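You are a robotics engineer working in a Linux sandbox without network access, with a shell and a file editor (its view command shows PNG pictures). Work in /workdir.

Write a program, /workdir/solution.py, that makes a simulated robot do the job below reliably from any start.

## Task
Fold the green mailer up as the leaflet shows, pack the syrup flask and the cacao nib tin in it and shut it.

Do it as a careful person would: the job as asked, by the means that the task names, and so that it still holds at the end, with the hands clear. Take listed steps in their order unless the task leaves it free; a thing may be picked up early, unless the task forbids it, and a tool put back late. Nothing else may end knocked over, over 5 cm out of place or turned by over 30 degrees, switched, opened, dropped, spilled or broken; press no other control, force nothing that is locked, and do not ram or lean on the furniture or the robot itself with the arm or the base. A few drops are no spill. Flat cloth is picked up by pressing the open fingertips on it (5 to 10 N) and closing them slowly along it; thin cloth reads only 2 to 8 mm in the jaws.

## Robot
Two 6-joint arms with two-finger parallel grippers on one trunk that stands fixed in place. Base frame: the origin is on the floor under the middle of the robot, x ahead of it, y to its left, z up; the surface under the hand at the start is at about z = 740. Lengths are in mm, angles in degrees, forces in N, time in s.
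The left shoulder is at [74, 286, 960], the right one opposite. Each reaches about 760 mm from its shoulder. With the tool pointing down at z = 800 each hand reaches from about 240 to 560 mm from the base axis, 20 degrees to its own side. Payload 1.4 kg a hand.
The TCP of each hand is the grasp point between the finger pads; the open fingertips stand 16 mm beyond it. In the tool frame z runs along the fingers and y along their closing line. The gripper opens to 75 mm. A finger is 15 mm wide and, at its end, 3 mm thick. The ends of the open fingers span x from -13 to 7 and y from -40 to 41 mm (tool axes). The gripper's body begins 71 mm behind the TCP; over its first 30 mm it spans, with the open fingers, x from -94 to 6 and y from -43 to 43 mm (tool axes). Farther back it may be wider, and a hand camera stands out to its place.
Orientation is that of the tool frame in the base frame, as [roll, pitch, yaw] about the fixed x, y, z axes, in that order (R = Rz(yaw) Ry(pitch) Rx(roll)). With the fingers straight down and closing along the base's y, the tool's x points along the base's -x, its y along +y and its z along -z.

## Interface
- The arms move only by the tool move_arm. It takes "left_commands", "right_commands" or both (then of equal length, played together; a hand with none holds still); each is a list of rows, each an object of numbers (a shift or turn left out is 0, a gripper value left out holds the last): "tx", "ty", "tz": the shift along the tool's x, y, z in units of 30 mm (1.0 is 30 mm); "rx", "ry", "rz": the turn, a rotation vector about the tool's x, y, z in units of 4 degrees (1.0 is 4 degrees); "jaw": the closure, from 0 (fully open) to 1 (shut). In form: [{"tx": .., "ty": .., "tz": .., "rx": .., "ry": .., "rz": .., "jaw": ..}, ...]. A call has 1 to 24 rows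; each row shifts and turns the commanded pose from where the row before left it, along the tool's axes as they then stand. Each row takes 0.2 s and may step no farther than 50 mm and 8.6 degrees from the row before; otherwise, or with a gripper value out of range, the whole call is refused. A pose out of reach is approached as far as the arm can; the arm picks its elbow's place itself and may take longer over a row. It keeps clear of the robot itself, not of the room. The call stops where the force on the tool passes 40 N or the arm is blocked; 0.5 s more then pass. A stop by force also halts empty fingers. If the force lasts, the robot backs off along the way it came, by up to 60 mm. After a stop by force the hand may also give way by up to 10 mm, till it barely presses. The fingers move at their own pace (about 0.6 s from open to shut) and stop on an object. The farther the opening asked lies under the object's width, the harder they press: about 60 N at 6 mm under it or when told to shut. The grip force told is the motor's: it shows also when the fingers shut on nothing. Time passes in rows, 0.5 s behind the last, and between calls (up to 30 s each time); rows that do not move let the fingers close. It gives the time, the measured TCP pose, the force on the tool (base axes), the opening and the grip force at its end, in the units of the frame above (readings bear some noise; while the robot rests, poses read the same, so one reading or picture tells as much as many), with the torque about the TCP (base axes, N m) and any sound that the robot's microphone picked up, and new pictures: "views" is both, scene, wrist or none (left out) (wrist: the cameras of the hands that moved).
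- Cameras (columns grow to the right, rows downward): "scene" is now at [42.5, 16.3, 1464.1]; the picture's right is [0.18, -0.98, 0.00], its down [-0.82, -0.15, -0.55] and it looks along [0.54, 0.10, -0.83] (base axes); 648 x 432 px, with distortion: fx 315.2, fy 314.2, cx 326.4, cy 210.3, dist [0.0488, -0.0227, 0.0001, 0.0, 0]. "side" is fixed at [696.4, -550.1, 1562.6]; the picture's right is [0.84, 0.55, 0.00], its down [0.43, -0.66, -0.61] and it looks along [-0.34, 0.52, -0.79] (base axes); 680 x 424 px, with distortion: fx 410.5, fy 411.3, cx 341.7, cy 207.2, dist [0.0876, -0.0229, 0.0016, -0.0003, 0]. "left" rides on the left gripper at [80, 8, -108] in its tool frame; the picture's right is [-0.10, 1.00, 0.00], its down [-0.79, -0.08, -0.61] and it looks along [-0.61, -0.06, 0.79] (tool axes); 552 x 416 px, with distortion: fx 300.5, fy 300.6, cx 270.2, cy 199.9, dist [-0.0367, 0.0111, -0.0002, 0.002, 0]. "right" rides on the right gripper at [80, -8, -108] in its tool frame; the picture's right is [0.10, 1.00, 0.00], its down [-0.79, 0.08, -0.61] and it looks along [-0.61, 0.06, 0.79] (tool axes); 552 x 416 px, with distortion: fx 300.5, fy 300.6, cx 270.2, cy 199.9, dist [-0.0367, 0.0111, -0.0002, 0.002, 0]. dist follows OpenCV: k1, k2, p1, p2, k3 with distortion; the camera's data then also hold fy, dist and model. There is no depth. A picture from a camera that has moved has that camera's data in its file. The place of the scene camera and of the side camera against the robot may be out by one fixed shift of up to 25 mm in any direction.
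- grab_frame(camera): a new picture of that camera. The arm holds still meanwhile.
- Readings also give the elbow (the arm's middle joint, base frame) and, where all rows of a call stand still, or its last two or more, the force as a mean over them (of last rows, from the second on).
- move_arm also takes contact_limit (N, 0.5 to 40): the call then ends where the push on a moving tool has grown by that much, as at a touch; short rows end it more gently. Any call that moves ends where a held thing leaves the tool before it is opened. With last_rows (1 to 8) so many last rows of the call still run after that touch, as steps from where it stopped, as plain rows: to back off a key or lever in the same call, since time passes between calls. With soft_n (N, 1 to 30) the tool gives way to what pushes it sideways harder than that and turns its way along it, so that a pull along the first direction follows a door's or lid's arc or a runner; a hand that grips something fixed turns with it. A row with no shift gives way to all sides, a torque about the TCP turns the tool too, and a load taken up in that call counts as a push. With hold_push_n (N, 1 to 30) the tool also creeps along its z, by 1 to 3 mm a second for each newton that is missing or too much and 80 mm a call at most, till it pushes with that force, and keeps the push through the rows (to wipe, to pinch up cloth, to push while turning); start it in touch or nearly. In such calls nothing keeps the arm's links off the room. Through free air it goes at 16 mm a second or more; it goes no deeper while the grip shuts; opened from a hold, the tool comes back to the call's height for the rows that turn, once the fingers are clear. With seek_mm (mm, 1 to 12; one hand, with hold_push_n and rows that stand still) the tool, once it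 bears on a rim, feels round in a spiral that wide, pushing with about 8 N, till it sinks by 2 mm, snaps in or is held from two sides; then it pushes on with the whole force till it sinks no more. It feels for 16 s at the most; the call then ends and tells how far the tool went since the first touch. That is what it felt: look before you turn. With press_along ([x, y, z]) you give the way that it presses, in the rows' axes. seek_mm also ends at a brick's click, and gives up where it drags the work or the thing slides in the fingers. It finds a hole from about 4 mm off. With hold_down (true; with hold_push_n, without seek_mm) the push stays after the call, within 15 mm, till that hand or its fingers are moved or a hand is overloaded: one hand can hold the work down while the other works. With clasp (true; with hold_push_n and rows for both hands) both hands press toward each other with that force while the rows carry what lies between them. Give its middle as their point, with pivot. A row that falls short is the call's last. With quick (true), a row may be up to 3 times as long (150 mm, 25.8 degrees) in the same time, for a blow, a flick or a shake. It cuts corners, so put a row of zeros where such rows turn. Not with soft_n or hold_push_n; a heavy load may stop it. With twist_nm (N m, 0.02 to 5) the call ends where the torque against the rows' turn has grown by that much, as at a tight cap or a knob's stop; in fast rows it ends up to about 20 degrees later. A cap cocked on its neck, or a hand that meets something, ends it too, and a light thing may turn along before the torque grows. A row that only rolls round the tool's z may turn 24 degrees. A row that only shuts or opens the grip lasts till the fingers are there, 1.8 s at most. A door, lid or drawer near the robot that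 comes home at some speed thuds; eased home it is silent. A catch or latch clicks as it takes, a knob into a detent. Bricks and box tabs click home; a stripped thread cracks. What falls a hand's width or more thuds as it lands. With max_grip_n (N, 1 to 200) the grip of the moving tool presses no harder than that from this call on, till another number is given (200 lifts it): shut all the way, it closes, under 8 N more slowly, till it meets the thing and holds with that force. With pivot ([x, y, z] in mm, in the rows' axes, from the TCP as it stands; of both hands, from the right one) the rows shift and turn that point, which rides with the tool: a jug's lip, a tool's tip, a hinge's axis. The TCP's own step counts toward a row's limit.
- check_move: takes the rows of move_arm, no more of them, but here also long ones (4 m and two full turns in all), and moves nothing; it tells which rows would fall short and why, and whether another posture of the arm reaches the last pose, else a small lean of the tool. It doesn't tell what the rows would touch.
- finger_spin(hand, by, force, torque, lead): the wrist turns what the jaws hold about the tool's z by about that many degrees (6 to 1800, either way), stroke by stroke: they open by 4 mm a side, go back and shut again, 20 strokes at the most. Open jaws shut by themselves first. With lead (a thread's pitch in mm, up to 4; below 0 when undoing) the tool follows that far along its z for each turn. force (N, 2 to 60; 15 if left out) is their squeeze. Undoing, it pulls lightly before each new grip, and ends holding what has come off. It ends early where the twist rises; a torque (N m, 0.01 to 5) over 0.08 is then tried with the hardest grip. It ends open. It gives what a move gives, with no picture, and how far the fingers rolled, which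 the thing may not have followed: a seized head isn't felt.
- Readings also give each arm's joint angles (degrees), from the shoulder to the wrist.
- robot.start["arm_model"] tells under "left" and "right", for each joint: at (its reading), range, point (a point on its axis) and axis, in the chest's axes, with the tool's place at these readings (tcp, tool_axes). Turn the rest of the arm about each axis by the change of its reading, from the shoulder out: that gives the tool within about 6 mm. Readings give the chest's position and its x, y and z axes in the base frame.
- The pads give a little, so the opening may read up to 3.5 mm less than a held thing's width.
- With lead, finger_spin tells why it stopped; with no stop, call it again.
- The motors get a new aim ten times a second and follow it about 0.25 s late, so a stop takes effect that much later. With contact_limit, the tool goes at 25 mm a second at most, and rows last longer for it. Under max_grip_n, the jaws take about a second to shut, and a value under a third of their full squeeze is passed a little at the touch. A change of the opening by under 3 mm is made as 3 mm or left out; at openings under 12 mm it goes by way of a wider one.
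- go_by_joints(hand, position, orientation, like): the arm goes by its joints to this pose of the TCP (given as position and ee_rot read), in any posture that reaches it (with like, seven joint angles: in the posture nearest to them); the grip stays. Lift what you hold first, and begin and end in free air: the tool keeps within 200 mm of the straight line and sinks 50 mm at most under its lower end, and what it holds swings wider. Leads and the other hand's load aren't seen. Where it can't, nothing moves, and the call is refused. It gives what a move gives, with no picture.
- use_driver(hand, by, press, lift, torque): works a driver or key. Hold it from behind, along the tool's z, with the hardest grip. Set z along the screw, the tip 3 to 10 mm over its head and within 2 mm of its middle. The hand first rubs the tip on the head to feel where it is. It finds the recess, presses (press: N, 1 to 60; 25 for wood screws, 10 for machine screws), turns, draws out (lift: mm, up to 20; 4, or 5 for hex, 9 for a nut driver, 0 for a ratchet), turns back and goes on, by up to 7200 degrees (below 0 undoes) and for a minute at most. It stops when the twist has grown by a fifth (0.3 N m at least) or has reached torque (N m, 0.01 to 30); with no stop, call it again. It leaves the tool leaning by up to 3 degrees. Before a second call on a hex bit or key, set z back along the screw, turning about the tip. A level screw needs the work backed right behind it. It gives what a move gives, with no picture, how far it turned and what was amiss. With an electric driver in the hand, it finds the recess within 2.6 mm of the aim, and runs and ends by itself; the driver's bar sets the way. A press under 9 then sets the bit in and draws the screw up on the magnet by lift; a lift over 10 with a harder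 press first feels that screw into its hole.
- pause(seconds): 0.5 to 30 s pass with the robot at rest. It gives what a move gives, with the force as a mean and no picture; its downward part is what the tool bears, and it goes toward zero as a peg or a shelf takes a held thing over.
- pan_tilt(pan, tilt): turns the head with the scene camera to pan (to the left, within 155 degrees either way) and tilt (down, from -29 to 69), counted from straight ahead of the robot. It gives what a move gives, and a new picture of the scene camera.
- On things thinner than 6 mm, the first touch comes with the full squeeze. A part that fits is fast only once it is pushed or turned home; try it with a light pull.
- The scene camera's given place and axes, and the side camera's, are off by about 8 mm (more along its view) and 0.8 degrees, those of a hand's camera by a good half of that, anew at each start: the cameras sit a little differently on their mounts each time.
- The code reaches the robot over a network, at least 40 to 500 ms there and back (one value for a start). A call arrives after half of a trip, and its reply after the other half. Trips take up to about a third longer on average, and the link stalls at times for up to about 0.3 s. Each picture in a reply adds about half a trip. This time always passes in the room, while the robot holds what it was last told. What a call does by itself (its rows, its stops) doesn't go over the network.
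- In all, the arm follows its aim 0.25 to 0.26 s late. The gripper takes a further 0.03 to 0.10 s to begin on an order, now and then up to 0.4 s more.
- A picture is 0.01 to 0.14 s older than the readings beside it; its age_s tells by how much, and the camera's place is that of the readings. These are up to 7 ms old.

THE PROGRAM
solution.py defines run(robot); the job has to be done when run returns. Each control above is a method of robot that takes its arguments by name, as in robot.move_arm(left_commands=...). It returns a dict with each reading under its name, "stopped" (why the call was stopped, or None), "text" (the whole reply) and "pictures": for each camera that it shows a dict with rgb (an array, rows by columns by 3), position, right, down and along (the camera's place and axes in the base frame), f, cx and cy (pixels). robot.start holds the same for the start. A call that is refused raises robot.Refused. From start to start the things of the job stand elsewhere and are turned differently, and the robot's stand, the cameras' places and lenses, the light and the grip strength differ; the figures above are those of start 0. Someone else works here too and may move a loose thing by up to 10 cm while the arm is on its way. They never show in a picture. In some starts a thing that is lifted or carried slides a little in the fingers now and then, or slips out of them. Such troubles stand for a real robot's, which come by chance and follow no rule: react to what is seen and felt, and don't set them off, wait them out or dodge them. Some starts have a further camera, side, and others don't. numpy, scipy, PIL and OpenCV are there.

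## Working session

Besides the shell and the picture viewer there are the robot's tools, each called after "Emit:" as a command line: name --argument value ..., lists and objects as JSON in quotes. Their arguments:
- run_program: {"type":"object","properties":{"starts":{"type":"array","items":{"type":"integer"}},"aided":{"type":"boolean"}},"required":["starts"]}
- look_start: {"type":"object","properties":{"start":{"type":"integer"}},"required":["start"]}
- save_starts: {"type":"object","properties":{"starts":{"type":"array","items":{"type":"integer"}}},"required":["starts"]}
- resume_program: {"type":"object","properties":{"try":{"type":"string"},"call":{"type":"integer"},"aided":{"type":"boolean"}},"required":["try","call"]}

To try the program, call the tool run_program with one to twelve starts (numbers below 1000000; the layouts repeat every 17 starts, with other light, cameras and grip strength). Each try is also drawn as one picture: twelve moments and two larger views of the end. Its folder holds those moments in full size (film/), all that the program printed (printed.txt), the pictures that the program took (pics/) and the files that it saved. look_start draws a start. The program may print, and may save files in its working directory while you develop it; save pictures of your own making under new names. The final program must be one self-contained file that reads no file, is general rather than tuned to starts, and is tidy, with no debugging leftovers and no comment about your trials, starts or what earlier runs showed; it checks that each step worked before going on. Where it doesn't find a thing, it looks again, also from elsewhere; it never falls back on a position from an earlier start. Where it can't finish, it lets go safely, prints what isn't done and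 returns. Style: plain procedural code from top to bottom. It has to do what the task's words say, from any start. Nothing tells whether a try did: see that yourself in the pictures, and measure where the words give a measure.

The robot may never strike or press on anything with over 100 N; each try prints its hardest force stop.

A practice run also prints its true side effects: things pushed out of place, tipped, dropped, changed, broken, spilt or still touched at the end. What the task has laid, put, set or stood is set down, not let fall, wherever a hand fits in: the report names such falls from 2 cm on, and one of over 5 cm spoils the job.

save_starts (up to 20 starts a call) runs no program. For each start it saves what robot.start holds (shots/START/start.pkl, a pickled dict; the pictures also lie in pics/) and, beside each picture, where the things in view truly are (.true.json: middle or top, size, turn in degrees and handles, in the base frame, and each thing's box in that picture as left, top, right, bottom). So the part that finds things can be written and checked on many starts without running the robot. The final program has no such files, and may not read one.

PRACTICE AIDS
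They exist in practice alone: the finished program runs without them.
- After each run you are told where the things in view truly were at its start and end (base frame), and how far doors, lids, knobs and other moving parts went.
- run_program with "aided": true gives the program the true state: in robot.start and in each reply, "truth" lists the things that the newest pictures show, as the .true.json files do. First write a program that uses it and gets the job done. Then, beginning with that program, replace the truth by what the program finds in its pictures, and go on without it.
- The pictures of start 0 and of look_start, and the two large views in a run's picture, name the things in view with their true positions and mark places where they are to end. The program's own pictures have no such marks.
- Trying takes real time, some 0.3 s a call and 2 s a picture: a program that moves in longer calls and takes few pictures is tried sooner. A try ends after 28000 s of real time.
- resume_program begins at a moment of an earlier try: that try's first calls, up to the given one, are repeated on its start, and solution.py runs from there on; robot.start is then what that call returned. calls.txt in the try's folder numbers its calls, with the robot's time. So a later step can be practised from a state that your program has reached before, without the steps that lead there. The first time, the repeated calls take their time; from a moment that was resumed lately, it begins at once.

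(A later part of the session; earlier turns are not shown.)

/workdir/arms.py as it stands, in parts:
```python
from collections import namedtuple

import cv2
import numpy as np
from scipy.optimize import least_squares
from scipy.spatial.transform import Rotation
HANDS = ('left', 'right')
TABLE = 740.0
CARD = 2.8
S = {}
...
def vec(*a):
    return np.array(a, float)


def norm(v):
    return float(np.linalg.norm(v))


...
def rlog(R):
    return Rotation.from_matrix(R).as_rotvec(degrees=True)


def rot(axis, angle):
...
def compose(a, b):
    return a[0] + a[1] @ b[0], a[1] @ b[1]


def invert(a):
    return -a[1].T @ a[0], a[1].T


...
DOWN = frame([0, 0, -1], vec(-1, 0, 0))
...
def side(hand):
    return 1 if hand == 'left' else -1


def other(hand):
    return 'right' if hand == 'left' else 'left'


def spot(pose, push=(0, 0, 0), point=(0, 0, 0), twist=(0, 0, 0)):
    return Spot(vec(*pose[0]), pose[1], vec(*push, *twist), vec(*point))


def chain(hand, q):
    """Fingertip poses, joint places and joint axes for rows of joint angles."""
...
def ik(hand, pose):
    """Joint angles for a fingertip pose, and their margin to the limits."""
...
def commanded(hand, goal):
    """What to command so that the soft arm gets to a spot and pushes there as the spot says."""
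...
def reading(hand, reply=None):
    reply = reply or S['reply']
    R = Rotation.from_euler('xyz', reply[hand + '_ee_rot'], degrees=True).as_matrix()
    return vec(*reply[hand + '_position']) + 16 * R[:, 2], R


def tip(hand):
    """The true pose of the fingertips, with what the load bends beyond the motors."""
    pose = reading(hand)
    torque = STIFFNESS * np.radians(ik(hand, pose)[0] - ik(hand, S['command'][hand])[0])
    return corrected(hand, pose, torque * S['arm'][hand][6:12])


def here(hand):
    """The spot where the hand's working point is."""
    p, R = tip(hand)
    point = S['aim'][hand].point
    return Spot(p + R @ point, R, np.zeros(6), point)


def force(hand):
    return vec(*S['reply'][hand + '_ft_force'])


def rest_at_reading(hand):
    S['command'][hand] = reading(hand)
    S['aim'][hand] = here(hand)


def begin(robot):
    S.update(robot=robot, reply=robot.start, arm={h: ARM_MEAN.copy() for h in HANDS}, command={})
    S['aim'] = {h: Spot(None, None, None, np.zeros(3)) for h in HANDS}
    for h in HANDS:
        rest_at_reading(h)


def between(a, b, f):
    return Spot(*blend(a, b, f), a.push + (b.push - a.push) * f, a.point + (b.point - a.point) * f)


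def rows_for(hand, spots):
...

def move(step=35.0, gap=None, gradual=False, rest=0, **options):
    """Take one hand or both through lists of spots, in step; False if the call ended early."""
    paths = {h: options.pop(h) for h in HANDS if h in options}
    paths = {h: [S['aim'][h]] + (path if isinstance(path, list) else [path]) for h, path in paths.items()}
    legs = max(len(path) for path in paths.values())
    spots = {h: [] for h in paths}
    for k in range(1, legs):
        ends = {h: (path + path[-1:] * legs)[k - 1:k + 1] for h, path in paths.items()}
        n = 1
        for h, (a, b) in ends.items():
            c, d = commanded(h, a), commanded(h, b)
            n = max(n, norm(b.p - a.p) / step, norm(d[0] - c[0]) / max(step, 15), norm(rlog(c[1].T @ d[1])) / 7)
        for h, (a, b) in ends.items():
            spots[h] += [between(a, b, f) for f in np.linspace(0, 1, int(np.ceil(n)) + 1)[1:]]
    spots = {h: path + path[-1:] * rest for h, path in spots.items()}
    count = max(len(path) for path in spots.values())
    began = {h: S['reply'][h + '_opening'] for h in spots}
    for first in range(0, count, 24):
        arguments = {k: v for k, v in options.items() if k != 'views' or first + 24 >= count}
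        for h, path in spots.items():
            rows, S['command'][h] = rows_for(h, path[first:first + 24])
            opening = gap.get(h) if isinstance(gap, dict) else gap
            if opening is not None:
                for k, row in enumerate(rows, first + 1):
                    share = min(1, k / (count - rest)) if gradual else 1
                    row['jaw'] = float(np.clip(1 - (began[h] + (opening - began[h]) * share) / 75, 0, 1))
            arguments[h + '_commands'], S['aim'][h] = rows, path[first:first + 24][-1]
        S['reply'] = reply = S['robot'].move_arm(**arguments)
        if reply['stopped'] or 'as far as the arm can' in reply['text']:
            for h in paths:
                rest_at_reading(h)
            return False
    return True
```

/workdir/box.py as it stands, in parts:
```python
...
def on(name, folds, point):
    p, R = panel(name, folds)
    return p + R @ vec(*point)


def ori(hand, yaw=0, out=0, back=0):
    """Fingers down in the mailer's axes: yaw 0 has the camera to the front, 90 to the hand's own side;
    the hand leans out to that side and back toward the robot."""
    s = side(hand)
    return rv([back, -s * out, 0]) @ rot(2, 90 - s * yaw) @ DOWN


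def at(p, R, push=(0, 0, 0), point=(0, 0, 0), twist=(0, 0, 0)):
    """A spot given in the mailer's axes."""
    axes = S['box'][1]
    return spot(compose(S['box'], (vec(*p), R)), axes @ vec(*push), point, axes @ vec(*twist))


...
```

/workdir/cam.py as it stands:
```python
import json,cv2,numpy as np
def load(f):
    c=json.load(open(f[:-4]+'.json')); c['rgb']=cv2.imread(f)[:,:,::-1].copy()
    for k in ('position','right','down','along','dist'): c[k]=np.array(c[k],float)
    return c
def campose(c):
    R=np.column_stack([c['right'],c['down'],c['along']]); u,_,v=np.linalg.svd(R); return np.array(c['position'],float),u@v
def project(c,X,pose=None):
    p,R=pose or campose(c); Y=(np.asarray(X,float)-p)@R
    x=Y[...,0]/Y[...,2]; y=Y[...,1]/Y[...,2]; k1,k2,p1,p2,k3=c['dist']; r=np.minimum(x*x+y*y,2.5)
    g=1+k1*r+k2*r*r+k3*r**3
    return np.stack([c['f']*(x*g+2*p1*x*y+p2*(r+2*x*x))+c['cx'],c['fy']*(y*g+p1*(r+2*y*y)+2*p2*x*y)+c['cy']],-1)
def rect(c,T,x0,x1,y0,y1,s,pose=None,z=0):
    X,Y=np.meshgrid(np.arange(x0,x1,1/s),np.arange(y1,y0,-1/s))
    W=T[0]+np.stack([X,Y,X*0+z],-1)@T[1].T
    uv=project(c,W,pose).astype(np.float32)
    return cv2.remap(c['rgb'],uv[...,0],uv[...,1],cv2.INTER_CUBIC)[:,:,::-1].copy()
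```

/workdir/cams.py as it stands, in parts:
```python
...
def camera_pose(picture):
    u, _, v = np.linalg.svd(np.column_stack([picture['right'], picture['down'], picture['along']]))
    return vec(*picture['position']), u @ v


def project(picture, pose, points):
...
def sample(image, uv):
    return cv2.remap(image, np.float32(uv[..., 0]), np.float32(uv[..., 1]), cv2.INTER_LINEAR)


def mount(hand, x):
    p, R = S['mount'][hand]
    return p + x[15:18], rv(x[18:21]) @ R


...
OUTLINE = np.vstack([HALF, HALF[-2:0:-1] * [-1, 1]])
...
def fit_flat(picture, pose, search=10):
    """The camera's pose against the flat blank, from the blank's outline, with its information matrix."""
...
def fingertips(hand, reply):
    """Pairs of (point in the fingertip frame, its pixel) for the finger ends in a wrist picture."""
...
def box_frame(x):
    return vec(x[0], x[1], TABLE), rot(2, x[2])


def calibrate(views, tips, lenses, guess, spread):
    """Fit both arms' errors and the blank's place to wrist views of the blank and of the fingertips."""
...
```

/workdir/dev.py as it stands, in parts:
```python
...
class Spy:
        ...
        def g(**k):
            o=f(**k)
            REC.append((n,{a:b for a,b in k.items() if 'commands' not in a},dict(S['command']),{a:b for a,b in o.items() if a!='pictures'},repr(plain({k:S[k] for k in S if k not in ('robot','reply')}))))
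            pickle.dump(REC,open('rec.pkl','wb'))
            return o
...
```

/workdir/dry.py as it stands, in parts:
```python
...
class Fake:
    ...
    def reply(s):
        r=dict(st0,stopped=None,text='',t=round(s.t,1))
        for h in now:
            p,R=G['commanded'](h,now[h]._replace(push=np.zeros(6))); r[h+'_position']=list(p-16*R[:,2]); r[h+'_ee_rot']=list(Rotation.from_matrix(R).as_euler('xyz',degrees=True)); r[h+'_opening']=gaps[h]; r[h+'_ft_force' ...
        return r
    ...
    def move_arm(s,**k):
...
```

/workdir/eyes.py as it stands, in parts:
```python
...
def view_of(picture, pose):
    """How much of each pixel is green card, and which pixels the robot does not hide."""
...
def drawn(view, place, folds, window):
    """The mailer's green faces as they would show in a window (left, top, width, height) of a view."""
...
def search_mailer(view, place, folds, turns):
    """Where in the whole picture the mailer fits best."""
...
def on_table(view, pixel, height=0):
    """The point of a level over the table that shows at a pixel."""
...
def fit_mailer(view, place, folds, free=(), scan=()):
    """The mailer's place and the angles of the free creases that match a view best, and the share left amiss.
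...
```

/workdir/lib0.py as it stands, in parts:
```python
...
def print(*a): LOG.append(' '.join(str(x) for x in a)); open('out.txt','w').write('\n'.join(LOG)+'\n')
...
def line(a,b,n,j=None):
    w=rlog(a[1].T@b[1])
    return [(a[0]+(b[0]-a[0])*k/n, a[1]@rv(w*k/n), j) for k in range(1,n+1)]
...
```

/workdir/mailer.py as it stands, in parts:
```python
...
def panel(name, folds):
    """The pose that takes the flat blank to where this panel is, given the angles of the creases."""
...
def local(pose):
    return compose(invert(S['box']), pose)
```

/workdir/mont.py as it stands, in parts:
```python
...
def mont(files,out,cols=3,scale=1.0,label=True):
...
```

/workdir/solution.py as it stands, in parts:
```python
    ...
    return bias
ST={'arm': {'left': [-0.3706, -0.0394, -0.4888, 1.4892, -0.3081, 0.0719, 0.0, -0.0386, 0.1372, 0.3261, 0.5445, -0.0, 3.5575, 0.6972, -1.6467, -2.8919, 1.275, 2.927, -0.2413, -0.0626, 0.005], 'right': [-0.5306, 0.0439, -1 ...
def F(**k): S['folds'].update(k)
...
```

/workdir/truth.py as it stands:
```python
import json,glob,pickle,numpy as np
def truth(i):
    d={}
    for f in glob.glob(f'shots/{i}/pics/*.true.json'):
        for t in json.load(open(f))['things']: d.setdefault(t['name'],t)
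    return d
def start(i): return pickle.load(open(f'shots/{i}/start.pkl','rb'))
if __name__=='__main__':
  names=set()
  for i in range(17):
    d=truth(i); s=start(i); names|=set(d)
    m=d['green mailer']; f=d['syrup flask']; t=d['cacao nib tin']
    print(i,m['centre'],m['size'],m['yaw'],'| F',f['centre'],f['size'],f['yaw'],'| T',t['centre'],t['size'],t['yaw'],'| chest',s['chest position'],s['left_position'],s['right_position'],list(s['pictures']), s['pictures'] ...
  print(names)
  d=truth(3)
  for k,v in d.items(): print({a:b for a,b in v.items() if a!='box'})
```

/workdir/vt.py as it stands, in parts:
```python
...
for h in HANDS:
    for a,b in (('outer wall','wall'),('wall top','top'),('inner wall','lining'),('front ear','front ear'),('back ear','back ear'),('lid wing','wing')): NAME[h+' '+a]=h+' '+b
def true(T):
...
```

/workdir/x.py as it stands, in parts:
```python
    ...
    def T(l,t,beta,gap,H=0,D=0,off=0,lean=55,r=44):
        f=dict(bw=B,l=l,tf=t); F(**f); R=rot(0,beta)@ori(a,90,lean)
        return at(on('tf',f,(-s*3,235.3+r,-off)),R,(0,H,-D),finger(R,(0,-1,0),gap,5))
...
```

```bash
cd /workdir && python3 - <<'E'
import pickle,glob
seen=set()
for f in sorted(glob.glob('runs/*/rec.pkl')):
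    for r in pickle.load(open(f,'rb')):
        o=r[3]
        ex=[l for l in o.get('text','').split('\n') if not l.startswith(('t:','left','right','chest','head'))]
        k=(str(o.get('stopped'))[:40],' '.join(ex)[:30])
        if k not in seen: seen.add(k); print(f[5:8],r[0],repr(o.get('stopped'))[:200],'|',' '.join(ex)[:260], [x for x in o if x in('heard','sound')])
E
cat >> eyes.py <<'E'


# ---------------------------------------------------------------- seeing the flask and the tin

# length (without the flask's cap), width and height
ITEMS = {'syrup flask': vec(88, 52, 22), 'cacao nib tin': vec(80, 52, 20)}


def item_mask(view, name):
    """The pixels that have an item's colour."""
    red, green, blue = np.moveaxis(view.colours, 2, 0)
    warm = (red - blue > .22 * (red + blue) + .015) & (red > 1.1 * green)
    return np.uint8(warm & ((red > .55) & (red - blue > .3) if name == 'syrup flask' else red < .62))


def block(view, size, place, floor=0):
    """The outline in a view of a block that stands on the table."""
    corners = np.array([(x, y, z) for x in (-.5, .5) for y in (-.5, .5) for z in (0, 1)]) * size + [0, 0, floor]
    p, R = box_frame(place)
    return cv2.convexHull(np.float32(project(view.picture, view.pose, corners @ R.T + p)))


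def find_item(view, name, floor=0):
    """The place (x, y, turn) of an item that lies flat and in full view, or None."""
    size, found = ITEMS[name], []
    mask = cv2.morphologyEx(item_mask(view, name), cv2.MORPH_CLOSE, np.ones((3, 3), np.uint8))
    for contour in cv2.findContours(mask, cv2.RETR_EXTERNAL, cv2.CHAIN_APPROX_NONE)[0]:
        hull = cv2.convexHull(contour)
        area = cv2.contourArea(hull)
        if area < 120:
            continue
        place = vec(*on_table(view, np.float32(cv2.minAreaRect(hull)[0]), floor + size[2] / 2)[:2], 0)
        if not (100 < place[0] < 850 and .5 < area / cv2.contourArea(block(view, size, place, floor)) < 1.6):
            continue

        def unlike(x):
            outline = block(view, size, x, floor)
            common = cv2.intersectConvexConvex(outline, np.float32(hull))[0]
            return 1 - common / (area + cv2.contourArea(outline) - common)

        place = min((place + [0, 0, turn] for turn in range(-90, 90, 10)), key=unlike)
        fit = minimize(unlike, place, method='Nelder-Mead',
                       options=dict(initial_simplex=place + 4 * np.eye(4, 3), xatol=.1, fatol=.001))
        inner, around = np.zeros((2, *mask.shape), np.uint8)
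        cv2.fillConvexPoly(inner, np.int32(block(view, size + [8, 8, 0], fit.x, floor)), 1)
        cv2.fillConvexPoly(around, np.int32(block(view, size + [36, 36, 0], fit.x, floor)), 1)
        ring = (around > inner) & (view.known > 0)
        clear = ((view.colours.min(2) > .5) | (view.green > .5))[ring].sum() / (ring.sum() + 1)
        found.append((fit.fun + max(0, .8 - clear), fit.x))
    misfit, place = min(found, key=lambda f: f[0], default=(1, None))
    S['misfit'] = misfit
    return place if misfit < .25 else None
E
sed -i 's/^from scipy.optimize import least_squares/from scipy.optimize import least_squares, minimize/' arms.py
cat > t.py <<'E'
exec(open('vt.py').read())
import truth
for i in range(17):
    st=truth.start(i); T=truth.truth(i); m=T['green mailer']; B=box_frame((*m['centre'][:2],m['yaw'])); S['reply']=st; o=[]
    for c in ('scene','side','left','right'):
        pic=st['pictures'][c]; pose=camera_pose(pic)
        if c=='scene':
            v=view_of(pic,pose); t=time.time(); g=search_mailer(v,vec(370,0,-90),{},range(-45,46,6)); g=search_mailer(v,g,{},range(-6,7,3)); p,_,bad=fit_mailer(v,g,{}); o.append('%s %.2f'%(p-[*m['centre'][:2],m['yaw']],bad))
        f=fit_flat(pic,compose(invert(B),pose),3 if c[0]=='s' else 7)
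        if f: pose=compose(B,f['pose'])
        v=view_of(pic,pose)
        for n in ITEMS:
            p=find_item(v,n); t=T[n]
            if p is not None:
                d=rot(2,-t['yaw'])[:2,:2]@(p[:2]-t['centre'][:2]); o.append('%s%s%s %.0f,%.0f,%.0f m%.2f'%(c[:2],n[0].upper(),'' if f else '?',*d,(p[2]-t['yaw']+90)%180-90,S['misfit']))
            elif S['misfit']<1 and c[0]=='s': o.append('%s%s (%.2f)'%(c[:2],n[0].upper(),S['misfit']))
    print(i,' | '.join(o))
E
python3 t.py
```

```text
016 grab_frame None | taken []
016 move_arm None |  []
018 move_arm 'stopped in row 2 (right hand): the arm was blocked (hand on something outside); the commanded pose is now the measured one' | stops so far: 1 stopped in row 2 (right hand): the arm was blocked (hand on something outside); the commanded pose is now the measured one []
039 move_arm None | heard: click, click ['heard']
044 move_arm 'stopped in row 1 (right hand): the held thing left the tool; the commanded pose is now the measured one' | stopped in row 1 (right hand): the held thing left the tool; the commanded pose is now the measured one []
0 [ -3.  -32.5   0.4] 0.03 | scS -4,-2,3 m0.15 | scC (0.26) | siS -7,8,3 m0.25 | siC -1038,-675,18 m0.24 | leS -3,-1,6 m0.19 | leC 6,7,-15 m0.24
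1 [ 21.2 -12.9   0.4] 0.02 | scS -2,-2,-4 m0.19 | scC (0.33) | siS -12,-5,1 m0.17 | siC (0.31) | leS -4,-2,-0 m0.14 | riC -2,-5,1 m0.24
2 [-9.4 -8.5  0.2] 0.00 | scS -5,-1,-6 m0.19 | siS -14,0,3 m0.14 | siC (0.26) | riS -3,-3,-5 m0.18
3 [ -8.7 -14.2  -0.6] 0.00 | scS -8,-4,-1 m0.24 | scC (0.30) | siS (0.33) | siC (0.38) | leS -8,-1,1 m0.13
4 [-6.6  2.3  1.4] 0.00 | scS -5,6,3 m0.21 | scC (0.31) | siS -7,0,-3 m0.14 | siC -7,0,7 m0.23 | riC -1,-2,-0 m0.16
5 [-5.9 -5.2  0.4] 0.00 | scS -9,-5,-4 m0.22 | scC 5,-1,-8 m0.24 | siS -11,3,0 m0.17 | siC -2,-6,-5 m0.24
6 [-16.2   3.8  -0.6] 0.00 | scS -10,1,7 m0.18 | scC (0.35) | siC 8,1,-2 m0.20 | leS -3,4,1 m0.14
7 [19.7 -4.9  0.8] 0.02 | scS -9,-2,4 m0.19 | scC 2,-2,-13 m0.25 | siS -11,1,2 m0.09 | leS -10,-2,2 m0.16
8 [0.1 1.5 1.1] 0.00 | scS -2,-2,-3 m0.16 | scC (0.28) | siS -8,-0,-9 m0.18 | siC (0.79)
9 [-21.   19.4   0.8] 0.00 | scS -9,5,-2 m0.19 | scC (0.31) | siS (0.32) | siC -1395,6,-8 m0.25 | leS -3,-2,0 m0.13
10 [13.5 -4.5  1. ] 0.00 | scS -4,1,9 m0.24 | scC -4,-1,10 m0.25 | siS 2,25,2 m0.06 | siC (0.61) | leS -5,-2,3 m0.17
11 [ 12.1 -20.3   1. ] 0.04 | scC (0.75) | siS -6,-2,-0 m0.12
12 [28.1 15.2  0.3] 0.05 | scS (0.34) | siS -7,-4,8 m0.19 | siC (0.32) | leS -5,-1,3 m0.15 | riC -3,1,-5 m0.19
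13 [-11.2   4.2  -0. ] 0.00 | scS -6,0,-6 m0.23 | siS -11,-1,-1 m0.16 | siC (0.31) | riS -1,-1,-4 m0.22
14 [-3.  -7.  -0.8] 0.00 | scS -7,1,8 m0.20 | scC (0.39) | siS -8,-2,-1 m0.13 | leS -7,6,-0 m0.19
15 [17.1 10.5  0.7] 0.00 | scS -4,1,7 m0.21 | scC (0.68) | siS (0.27) | siC (0.28)
16 [  9.  -13.4   0.5] 0.00 | scS (0.45) | scC (0.32) | siS -13,-3,1 m0.16 | siC (0.32) | riC 6,2,7 m0.23
```

```bash
cd /workdir && rm v/a.png; cat > t.py <<'E'
exec(open('vt.py').read())
import truth
out=[]
for i,c,n in ((1,'scene',0),(1,'scene',1),(3,'scene',1),(6,'scene',1),(12,'scene',0),(9,'scene',1),(1,'left',0),(12,'left',0),(9,'left',0),(1,'right',1),(4,'right',1),(16,'right',1)):
    st=truth.start(i); T=truth.truth(i); m=T['green mailer']; B=box_frame((*m['centre'][:2],m['yaw'])); S['reply']=st; n=list(ITEMS)[n]
    pic=st['pictures'][c]; pose=camera_pose(pic); f=fit_flat(pic,compose(invert(B),pose),3 if c[0]=='s' else 7)
    if f: pose=compose(B,f['pose'])
    v=view_of(pic,pose); u=project(pic,pose,T[n]['centre']); r=32 if c=='scene' else 80
    im=np.hstack([cv2.getRectSubPix(np.uint8(np.clip(a*200,0,255)),(2*r,2*r),tuple(u)) for a in (v.colours[:,:,::-1],np.dstack([item_mask(v,n)]*3)*1.)])
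    out.append(cv2.resize(im,(400,200),interpolation=cv2.INTER_NEAREST))
mont.mont(out,'v/a.png',3)
E
python3 t.py
```

```text
(no output)
```

View /workdir/v/a.png

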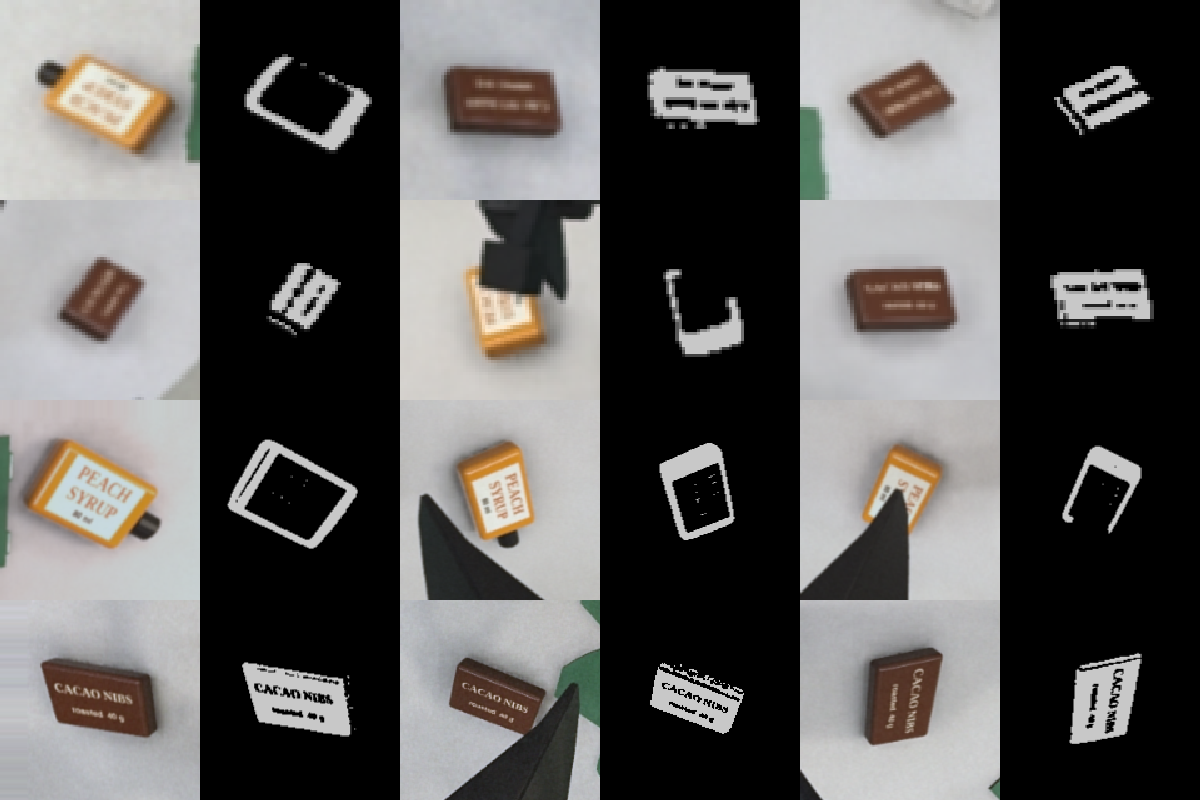

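```bash
cd /workdir && python3 - <<'E'
s=open('eyes.py').read()
a=s.index('def block(')
s=s[:a]+'''def block(view, size, place, floor=0):
    """The outline in a view of a block that stands on the table."""
    corners = np.array([(x, y, z) for x in (-.5, .5) for y in (-.5, .5) for z in (0, 1)]) * size + [0, 0, floor]
    p, R = box_frame(place)
    return cv2.convexHull(np.float32(project(view.picture, view.pose, corners @ R.T + p)))[:, 0]


def find_item(view, name):
    """The place (x, y, turn) of an item that lies flat on the table, or None."""
    size, found = ITEMS[name], []
    red, green, blue = np.moveaxis(view.colours, 2, 0)
    stain = np.clip(2 * (red - blue) if name == 'syrup flask' else 1.7 - 2 * green - view.green, 0, 1)

    def contrasts(place, width):
        outline = block(view, size - [1, 1, 0], place)
        sides = np.roll(outline, -1, 0) - outline
        lengths = np.hypot(*sides.T)
        points = outline[:, None] + np.linspace(.1, .9, 9)[:, None] * sides[:, None]
        normals = (sides[:, ::-1] * [1, -1] / lengths[:, None])[:, None] * width
        steps = sample(stain, points - normals) - sample(stain, points + normals)
        return steps, sample(view.known, points) * lengths[:, None] / (9 * lengths.sum())

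    def score(place, width):
        return -np.multiply(*contrasts(place, width)).sum()

    mask = cv2.morphologyEx(item_mask(view, name), cv2.MORPH_CLOSE, np.ones((5, 5), np.uint8))
    for contour in cv2.findContours(mask, cv2.RETR_EXTERNAL, cv2.CHAIN_APPROX_NONE)[0]:
        place = vec(*on_table(view, np.float32(cv2.minAreaRect(contour)[0]), size[2] * .7)[:2], 0)
        area = cv2.contourArea(block(view, size, place))
        if not (150 < place[0] < 850 and abs(place[1]) < 750
                and .35 * area < cv2.contourArea(cv2.convexHull(contour)) < 1.5 * area):
            continue
        pixel = area ** .5 / 30
        place = min((place + [x, y, turn] for x in (-7, 0, 7) for y in (-7, 0, 7) for turn in range(-90, 90, 12)),
                    key=lambda guess: score(guess, 2 * pixel))
        for width in (1.6 * pixel, max(.9, .6 * pixel)):
            place = minimize(score, place, width, 'Nelder-Mead',
                             options=dict(initial_simplex=place + 3 * np.eye(4, 3), xatol=.2, fatol=.002)).x
        steps, weights = contrasts(place, max(1.2, pixel))
        found.append(((weights * (steps > .2)).sum(), place))
    sure, place = max(found, key=lambda f: f[0], default=(0, None))
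    S['misfit'] = sure
    return place if sure > .62 else None
'''
open('eyes.py','w').write(s)
E
cat > t.py <<'E'
exec(open('vt.py').read())
import truth
for i in range(17):
    st=truth.start(i); T=truth.truth(i); m=T['green mailer']; B=box_frame((*m['centre'][:2],m['yaw'])); S['reply']=st; o=[]
    for c in ('scene','side','left','right'):
        pic=st['pictures'][c]; pose=camera_pose(pic)
        f=fit_flat(pic,compose(invert(B),pose),3 if c[0]=='s' else 7)
        if f: pose=compose(B,f['pose'])
        v=view_of(pic,pose)
        for n in ITEMS:
            p=find_item(v,n); t=T[n]
            if p is not None:
                d=rot(2,-t['yaw'])[:2,:2]@(p[:2]-t['centre'][:2]); o.append('%s%s%s %.0f,%.0f,%.0f %.2f'%(c[:2],n[0].upper(),'' if f else '?',*d,(p[2]-t['yaw']+90)%180-90,S['misfit']))
            elif S['misfit']>0 and c[0]=='s': o.append('%s%s (%.2f)'%(c[:2],n[0].upper(),S['misfit']))
    print(i,' | '.join(o))
E
python3 t.py
```

```text
0 scS -5,-1,-0 0.88 | scC 3,-1,-0 1.00 | siS -7,2,-1 0.79 | leC 3,-0,-1 1.00
1 scS -7,-2,-0 0.87 | scC (0.57) | siS -8,-1,2 0.91 | siC (0.12) | leS -13,-1,0 0.74 | riC 5,3,1 0.98
2 scS -9,-2,-1 1.00 | siS -9,1,-0 0.81 | siC -1,-0,-1 1.00 | riS -10,-1,-2 0.90
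3 scS -9,-1,1 0.66 | scC 0,0,1 1.00 | siS -6,1,-0 0.93 | siC (0.51) | leS -7,0,-0 0.67
4 scS -6,3,-0 0.86 | scC (0.19) | siS -8,4,1 1.00 | siC -3,1,-0 0.79 | riC -2,2,-1 0.95
5 scS -9,-4,0 0.76 | scC -0,0,0 1.00 | siS -8,-0,2 0.94 | siC 1,0,-1 1.00
6 scS -10,2,1 0.96 | scC 1,0,0 1.00 | siC (0.28) | leS -8,-0,1 0.93
7 scS -9,-1,1 0.65 | scC (0.61) | siS -7,1,0 0.79 | siC (0.05) | leS -9,-1,2 0.66 | riC 4,3,1 1.00
8 scS -6,-1,-0 0.88 | scC -3,-0,-2 1.00 | siS -8,-2,-1 1.00
9 scS -9,0,2 0.99 | scC -2,0,-1 0.90 | siS -10,3,-2 0.86 | siC 0,-0,0 1.00 | leS -5,-2,1 0.82
10 scS -6,3,1 0.87 | scC 2,-1,0 1.00 | siS 7,24,2 0.77 | siC (0.35) | leC 0,-1,8 0.63
11 siS -6,0,-0 1.00 | siC (0.39)
12 scS -6,-3,-1 0.68 | siS -8,-4,1 0.89 | siC (0.35) | leS -11,-2,1 0.78 | riC 5,1,-1 0.99
13 scS -8,-1,-1 1.00 | scC (0.21) | siS -9,0,0 1.00 | siC -1,-1,2 1.00 | riS -6,-1,-1 0.98
14 scS -9,1,2 0.90 | scC (0.32) | siS -10,-1,-0 1.00 | leS -9,-2,-0 0.66 | riC -2,-0,1 0.72
15 scS -8,0,2 1.00 | scC (0.31) | siS -9,4,4 0.75 | siC (0.39)
16 scC -3,0,-1 1.00 | siS -9,-0,1 0.96 | siC -2,-0,1 1.00 | riC -2,-1,0 1.00
```

```bash
cd /workdir && sed -i "s/'syrup flask': vec(88, 52, 22)/'syrup flask': vec(92, 52, 22)/; /S\['misfit'\]/d" eyes.py && python3 - <<'E'
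s=open('arms.py').read()
a=s.index('def move(')
s=s[:a]+'''def move(paths, step=35.0, gap=None, gradual=False, rest=0, holding=False, **options):
    """Take one hand or both through lists of spots, in step, and set the fingers' gap on the way."""
    paths = {h: [S['aim'][h]] + (path if isinstance(path, list) else [path]) for h, path in paths.items()}
    legs = max(len(path) for path in paths.values())
    spots = {h: [] for h in paths}
    for k in range(1, legs):
        ends = {h: (path + path[-1:] * legs)[k - 1:k + 1] for h, path in paths.items()}
        n = 1
        for h, (a, b) in ends.items():
            c, d = commanded(h, a), commanded(h, b)
            n = max(n, norm(b.p - a.p) / step, norm(d[0] - c[0]) / max(step, 15), norm(rlog(c[1].T @ d[1])) / 7)
        for h, (a, b) in ends.items():
            spots[h] += [between(a, b, f) for f in np.linspace(0, 1, int(np.ceil(n)) + 1)[1:]]
    spots = {h: path + path[-1:] * rest for h, path in spots.items()}
    count = max(len(path) for path in spots.values())
    began = {h: S['reply'][h + '_opening'] for h in spots}
    for first in range(0, count, 24):
        arguments = {k: v for k, v in options.items() if k != 'views' or first + 24 >= count}
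        for h, path in spots.items():
            rows, S['command'][h] = rows_for(h, path[first:first + 24])
            opening = gap.get(h) if isinstance(gap, dict) else gap
            if opening is not None:
                for k, row in enumerate(rows, first + 1):
                    share = min(1, k / (count - rest)) if gradual else 1
                    row['jaw'] = float(np.clip(1 - (began[h] + (opening - began[h]) * share) / 75, 0, 1))
            arguments[h + '_commands'], S['aim'][h] = rows, path[first:first + 24][-1]
        S['reply'] = reply = S['robot'].move_arm(**arguments)
        S['clicks'] += str(reply.get('heard')).count('click')
        if reply['stopped'] or 'as far as the arm can' in reply['text']:
            for h in paths:
                rest_at_reading(h)
            lost = re.search(r'row (\\d+).*left the tool', reply['stopped'] or '')
            if holding or not lost:
                raise Setback(reply['stopped'] or 'a place is out of reach')
            return move({h: path[first + int(lost[1]) - 1:] for h, path in spots.items()}, 40, gap, gradual, **options)


def go(hand, *path, **options):
    move({hand: list(path)}, **options)


def go_both(path_of, **options):
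    move({h: path_of(h) for h in HANDS}, **options)


def shifted(goal, by):
    return goal._replace(p=goal.p + by)


def slack(goal):
    return goal._replace(push=np.zeros(6))


def lag(hand, goal, mask=(1, 1, 1)):
    """What the hand lacks of a spot along those of the mailer's axes that the mask names."""
    return S['box'][1] @ (S['box'][1].T @ (goal.p - here(hand).p) * mask)


def near(hand, *path, tolerance=3, tries=3, mask=(1, 1, 1), **options):
    """Go along a path, then shift the command by what the hand still lacks; gives that shift."""
    go(hand, *path, **options)
    bias = np.zeros(3)
    for _ in range(tries):
        if norm(lag(hand, path[-1], mask)) < tolerance:
            break
        bias = bias + lag(hand, path[-1], mask)
        go(hand, shifted(path[-1], bias), holding=options.get('holding', False))
    return bias


def track(hand, *path, **options):
    """Go leg by leg, shifting the command by the lag of the legs before."""
    bias = np.zeros(3)
    for goal in path:
        go(hand, shifted(goal, bias), **options)
        bias = np.clip(bias + .8 * lag(hand, goal), -30, 30)


def swing(hand, goal):
    """A way to a spot along which the joints turn evenly."""
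    a, b = (ik(hand, (g.p - g.R @ g.point, g.R))[0] for g in (S['aim'][hand], goal))
    legs = int(abs(a - b).max() / 25) + 1
    return [spot(pose) for pose in zip(*chain(hand, np.linspace(a, b, legs + 1))[:2])][1:-1] + [goal]
'''
s=s.replace("from collections import namedtuple\n","import re\nfrom collections import namedtuple\n")
s=s.replace("S = {}\n",'''S = {}


class Setback(Exception):
    """A step did not go as meant."""
''')
s=s.replace("command={})","command={}, clicks=0)")
s=s.replace('''def force(hand):
    return vec(*S['reply'][hand + '_ft_force'])
''','''def opening(hand):
    return S['reply'][hand + '_opening']
''')
s=s.replace("opening = gap.get(h) if isinstance(gap, dict) else gap\n            if opening is not None:","width = gap.get(h) if isinstance(gap, dict) else gap\n            if width is not None:").replace("(opening - began[h])","(width - began[h])").replace("began = {h: S['reply'][h + '_opening'] for h in spots}","began = {h: opening(h) for h in spots}")
open('arms.py','w').write(s)
E
cat > job.py <<'E'


# ---------------------------------------------------------------- looking

def park(*hands, wide=False, **options):
    """Take hands to where they hide nothing of the mailer, or with wide nothing of the table."""
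    for _ in range(2):
        goals = {h: spot((vec(230, 500 * side(h), 950) if wide else vec(290, 340 * side(h), 935), DOWN)) for h in hands}
        away = [h for h in hands if norm(S['aim'][h].p - goals[h].p) > 1 or options]
        if away:
            move({h: goals[h] for h in away}, **options)
        for h in away:
            if norm(reading(h)[0] - S['command'][h][0]) > 9:
                rest_at_reading(h)
        options = {}


def scene_view():
    view = view_of(S['robot'].grab_frame(camera='scene')['pictures']['scene'], S['eye'])
    return view._replace(known=view.known * S['plain'])


def wrist_view(hand):
    picture = S['robot'].grab_frame(camera=hand)['pictures'][hand]
    return view_of(picture, compose(tip(hand), mount(hand, S['arm'][hand])))


def set_place(place):
    S['place'], S['box'] = vec(*place), box_frame(place)


def survey(*free, scan=()):
    """Find the mailer anew, with the angles of the named creases."""
    for _ in range(2):
        view = scene_view()
        if S['packed']:
            cv2.fillConvexPoly(view.known, np.int32(block(view, vec(130, 76, 46), S['place'])), 0)
        fits = [fit_mailer(view, S['place'], S['folds'], free, scan)]
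        if fits[0][2] > .05:
            guess = search_mailer(view, S['place'], S['folds'], range(-40, 41, 8))
            fits.append(fit_mailer(view, guess, S['folds'], free, scan))
        place, folds, amiss = min(fits, key=lambda fit: fit[2])
        if amiss < .2:
            set_place(place)
            S['folds'] = folds
            return folds
    raise Setback('the mailer is not seen as expected')


def find_blank():
    """Turn the head till the flat blank is in view; gives the picture and the blank's rough place."""
    for pan, tilt in ((0, 62), (25, 62), (-25, 62), (0, 45)):
        picture = S['robot'].pan_tilt(pan=pan, tilt=tilt)['pictures']['scene']
        view = view_of(picture, camera_pose(picture))
        guess = search_mailer(view, vec(370, 0, -90), {}, range(-180, 180, 8))
        place, _, amiss = fit_mailer(view, search_mailer(view, guess, {}, range(-6, 7, 3)), {})
        if amiss < .15 and drawn(view, place, {}, (0, 0, *view.green.shape[::-1])).sum() > 3000:
            return picture, place
    raise Setback('the mailer is not found')


def measure_arms():
    """Learn the errors of both arms and of the cameras from views of the flat blank."""
    park(*HANDS, wide=True)
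    picture, guess = find_blank()
    blank, views, tips = box_frame(guess), {h: [] for h in HANDS}, {h: [] for h in HANDS}
    set_place((np.clip(guess[0], 350, 385), guess[1] / 3, -90))
    for h in HANDS:
        s = side(h)
        for x, y, z, turn, gap in ((110, 0, 95, (-80, 42, 0), 75), (90, -10, 90, (-40, 25, 0), 0),
                                   (40, -10, 110, (0, 10, 0), 75), (130, -10, 70, (0, 35, 12), 0),
                                   (10, -20, 80, (45, 25, 0), 0), (50, 30, 80, (90, 20, 10), 0),
                                   (0, 20, 100, (90, 15, 25), 0), (90, 0, 70, (100, 0, 0), 0)):
            go(h, at((-s * x, y, z), ori(h, *turn)), gap=gap, rest=1, views='wrist')
            tips[h] += fingertips(h, S['reply'])
            fit = fit_flat(S['reply']['pictures'][h], compose(invert(blank), compose(tip(h), mount(h, S['arm'][h]))))
            if fit:
                views[h].append(dict(fit, q=ik(h, reading(h))[0]))
        park(h, wide=True)
    last, place = find_blank()
    if min(len(v) for v in views.values()) < 5 or norm(place - guess) > 3:
        return False
    calibrate(views, tips, S['robot'].start['pictures'], guess, vec(20, 20, 2))
    set_place(S['place'])
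    fit = fit_flat(last, compose(invert(blank), camera_pose(last)), 2)
    if not fit:
        return False
    S['eye'] = compose(S['box'], fit['pose'])
    view = view_of(last, S['eye'])
    own = cv2.dilate(drawn(view, S['place'], {}, (0, 0, *view.green.shape[::-1])), np.ones((9, 9), np.uint8))
    S['plain'] = np.float32(cv2.dilate(np.uint8((view.green > .4) & (own < .1)), np.ones((5, 5), np.uint8)) == 0)
    S['limit'] = (OUTLINE @ S['box'][1][0, :2]).max() + S['place'][0] + 8
    return True


def locate(name):
    """An item's place on the table: from the head, else from the hands."""
    park(*HANDS, wide=True)
    place = find_item(scene_view(), name)
    for h in HANDS:
        for x, y in ((330, 430), (400, 270)):
            if place is None:
                go(h, spot((vec(x, y * side(h), 950), DOWN)))
                place = find_item(wrist_view(h), name)
                park(h, wide=True)
    if place is None:
        raise Setback('the ' + name + ' is not found')
    return place


# ---------------------------------------------------------------- making room

def from_shoulder(hand, p):
    return vec(p[0] - 60, p[1] - 300 * side(hand))


def stretched(hand, p, push=(0, 0, 0)):
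    """Fingers down on a point, leaning toward their shoulder as far as the reach needs."""
    way = from_shoulder(hand, p)
    lean = np.clip((norm(way) - 380) / 4.5, 0, 45)
    return spot((p, rot(2, np.degrees(np.arctan2(way[1], way[0])) - 90) @ ori(hand, 70, 15, lean)), push)


def drag(ways):
    """Press shut fingers on a thing and slide it over the table along lists of points."""
    move({h: swing(h, stretched(h, way[0] + [0, 0, 100])) for h, way in ways.items()}, gap=0)
    move({h: stretched(h, way[0] + [0, 0, 15]) for h, way in ways.items()})
    move({h: [stretched(h, way[0]), stretched(h, way[0], (0, 0, -7))] for h, way in ways.items()}, step=10)
    if all(abs(here(h).p[2] - way[0][2]) < 9 for h, way in ways.items()):
        move({h: [stretched(h, p, vec(0, 0, -7) + 2.5 * (q - o) / (norm(q - o) + 1))
                  for p, o, q in zip(way, way[:1] + way, way[1:] + way[-1:])] for h, way in ways.items()}, step=18)
    move({h: [stretched(h, here(h).p + [0, 0, z]) for z in (4, 110)] for h in ways})


def hand_for(place):
    return 'left' if place[1] > S['place'][1] else 'right'


def slide_item(name, place):
    """Slide an item to its hand's side of the table, clear of the mailer and within easy reach."""
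    hand = hand_for(place)
    start = vec(*place[:2], TABLE + ITEMS[name][2])
    goal = vec(np.clip(place[0], 330, 440), side(hand) * np.clip(side(hand) * place[1], 425, 500), start[2])
    while abs(local((goal, DOWN))[0][0]) < 325 and abs(goal[1]) < 560:
        goal[1] += 10 * side(hand)
    drag({hand: list(np.linspace(start, goal, 4))})


def clear_item(name):
    for _ in range(4):
        place = locate(name)
        if abs(place[1]) > (390 if place[0] < 480 else 315) and norm(from_shoulder(hand_for(place), place)) < 450:
            return True
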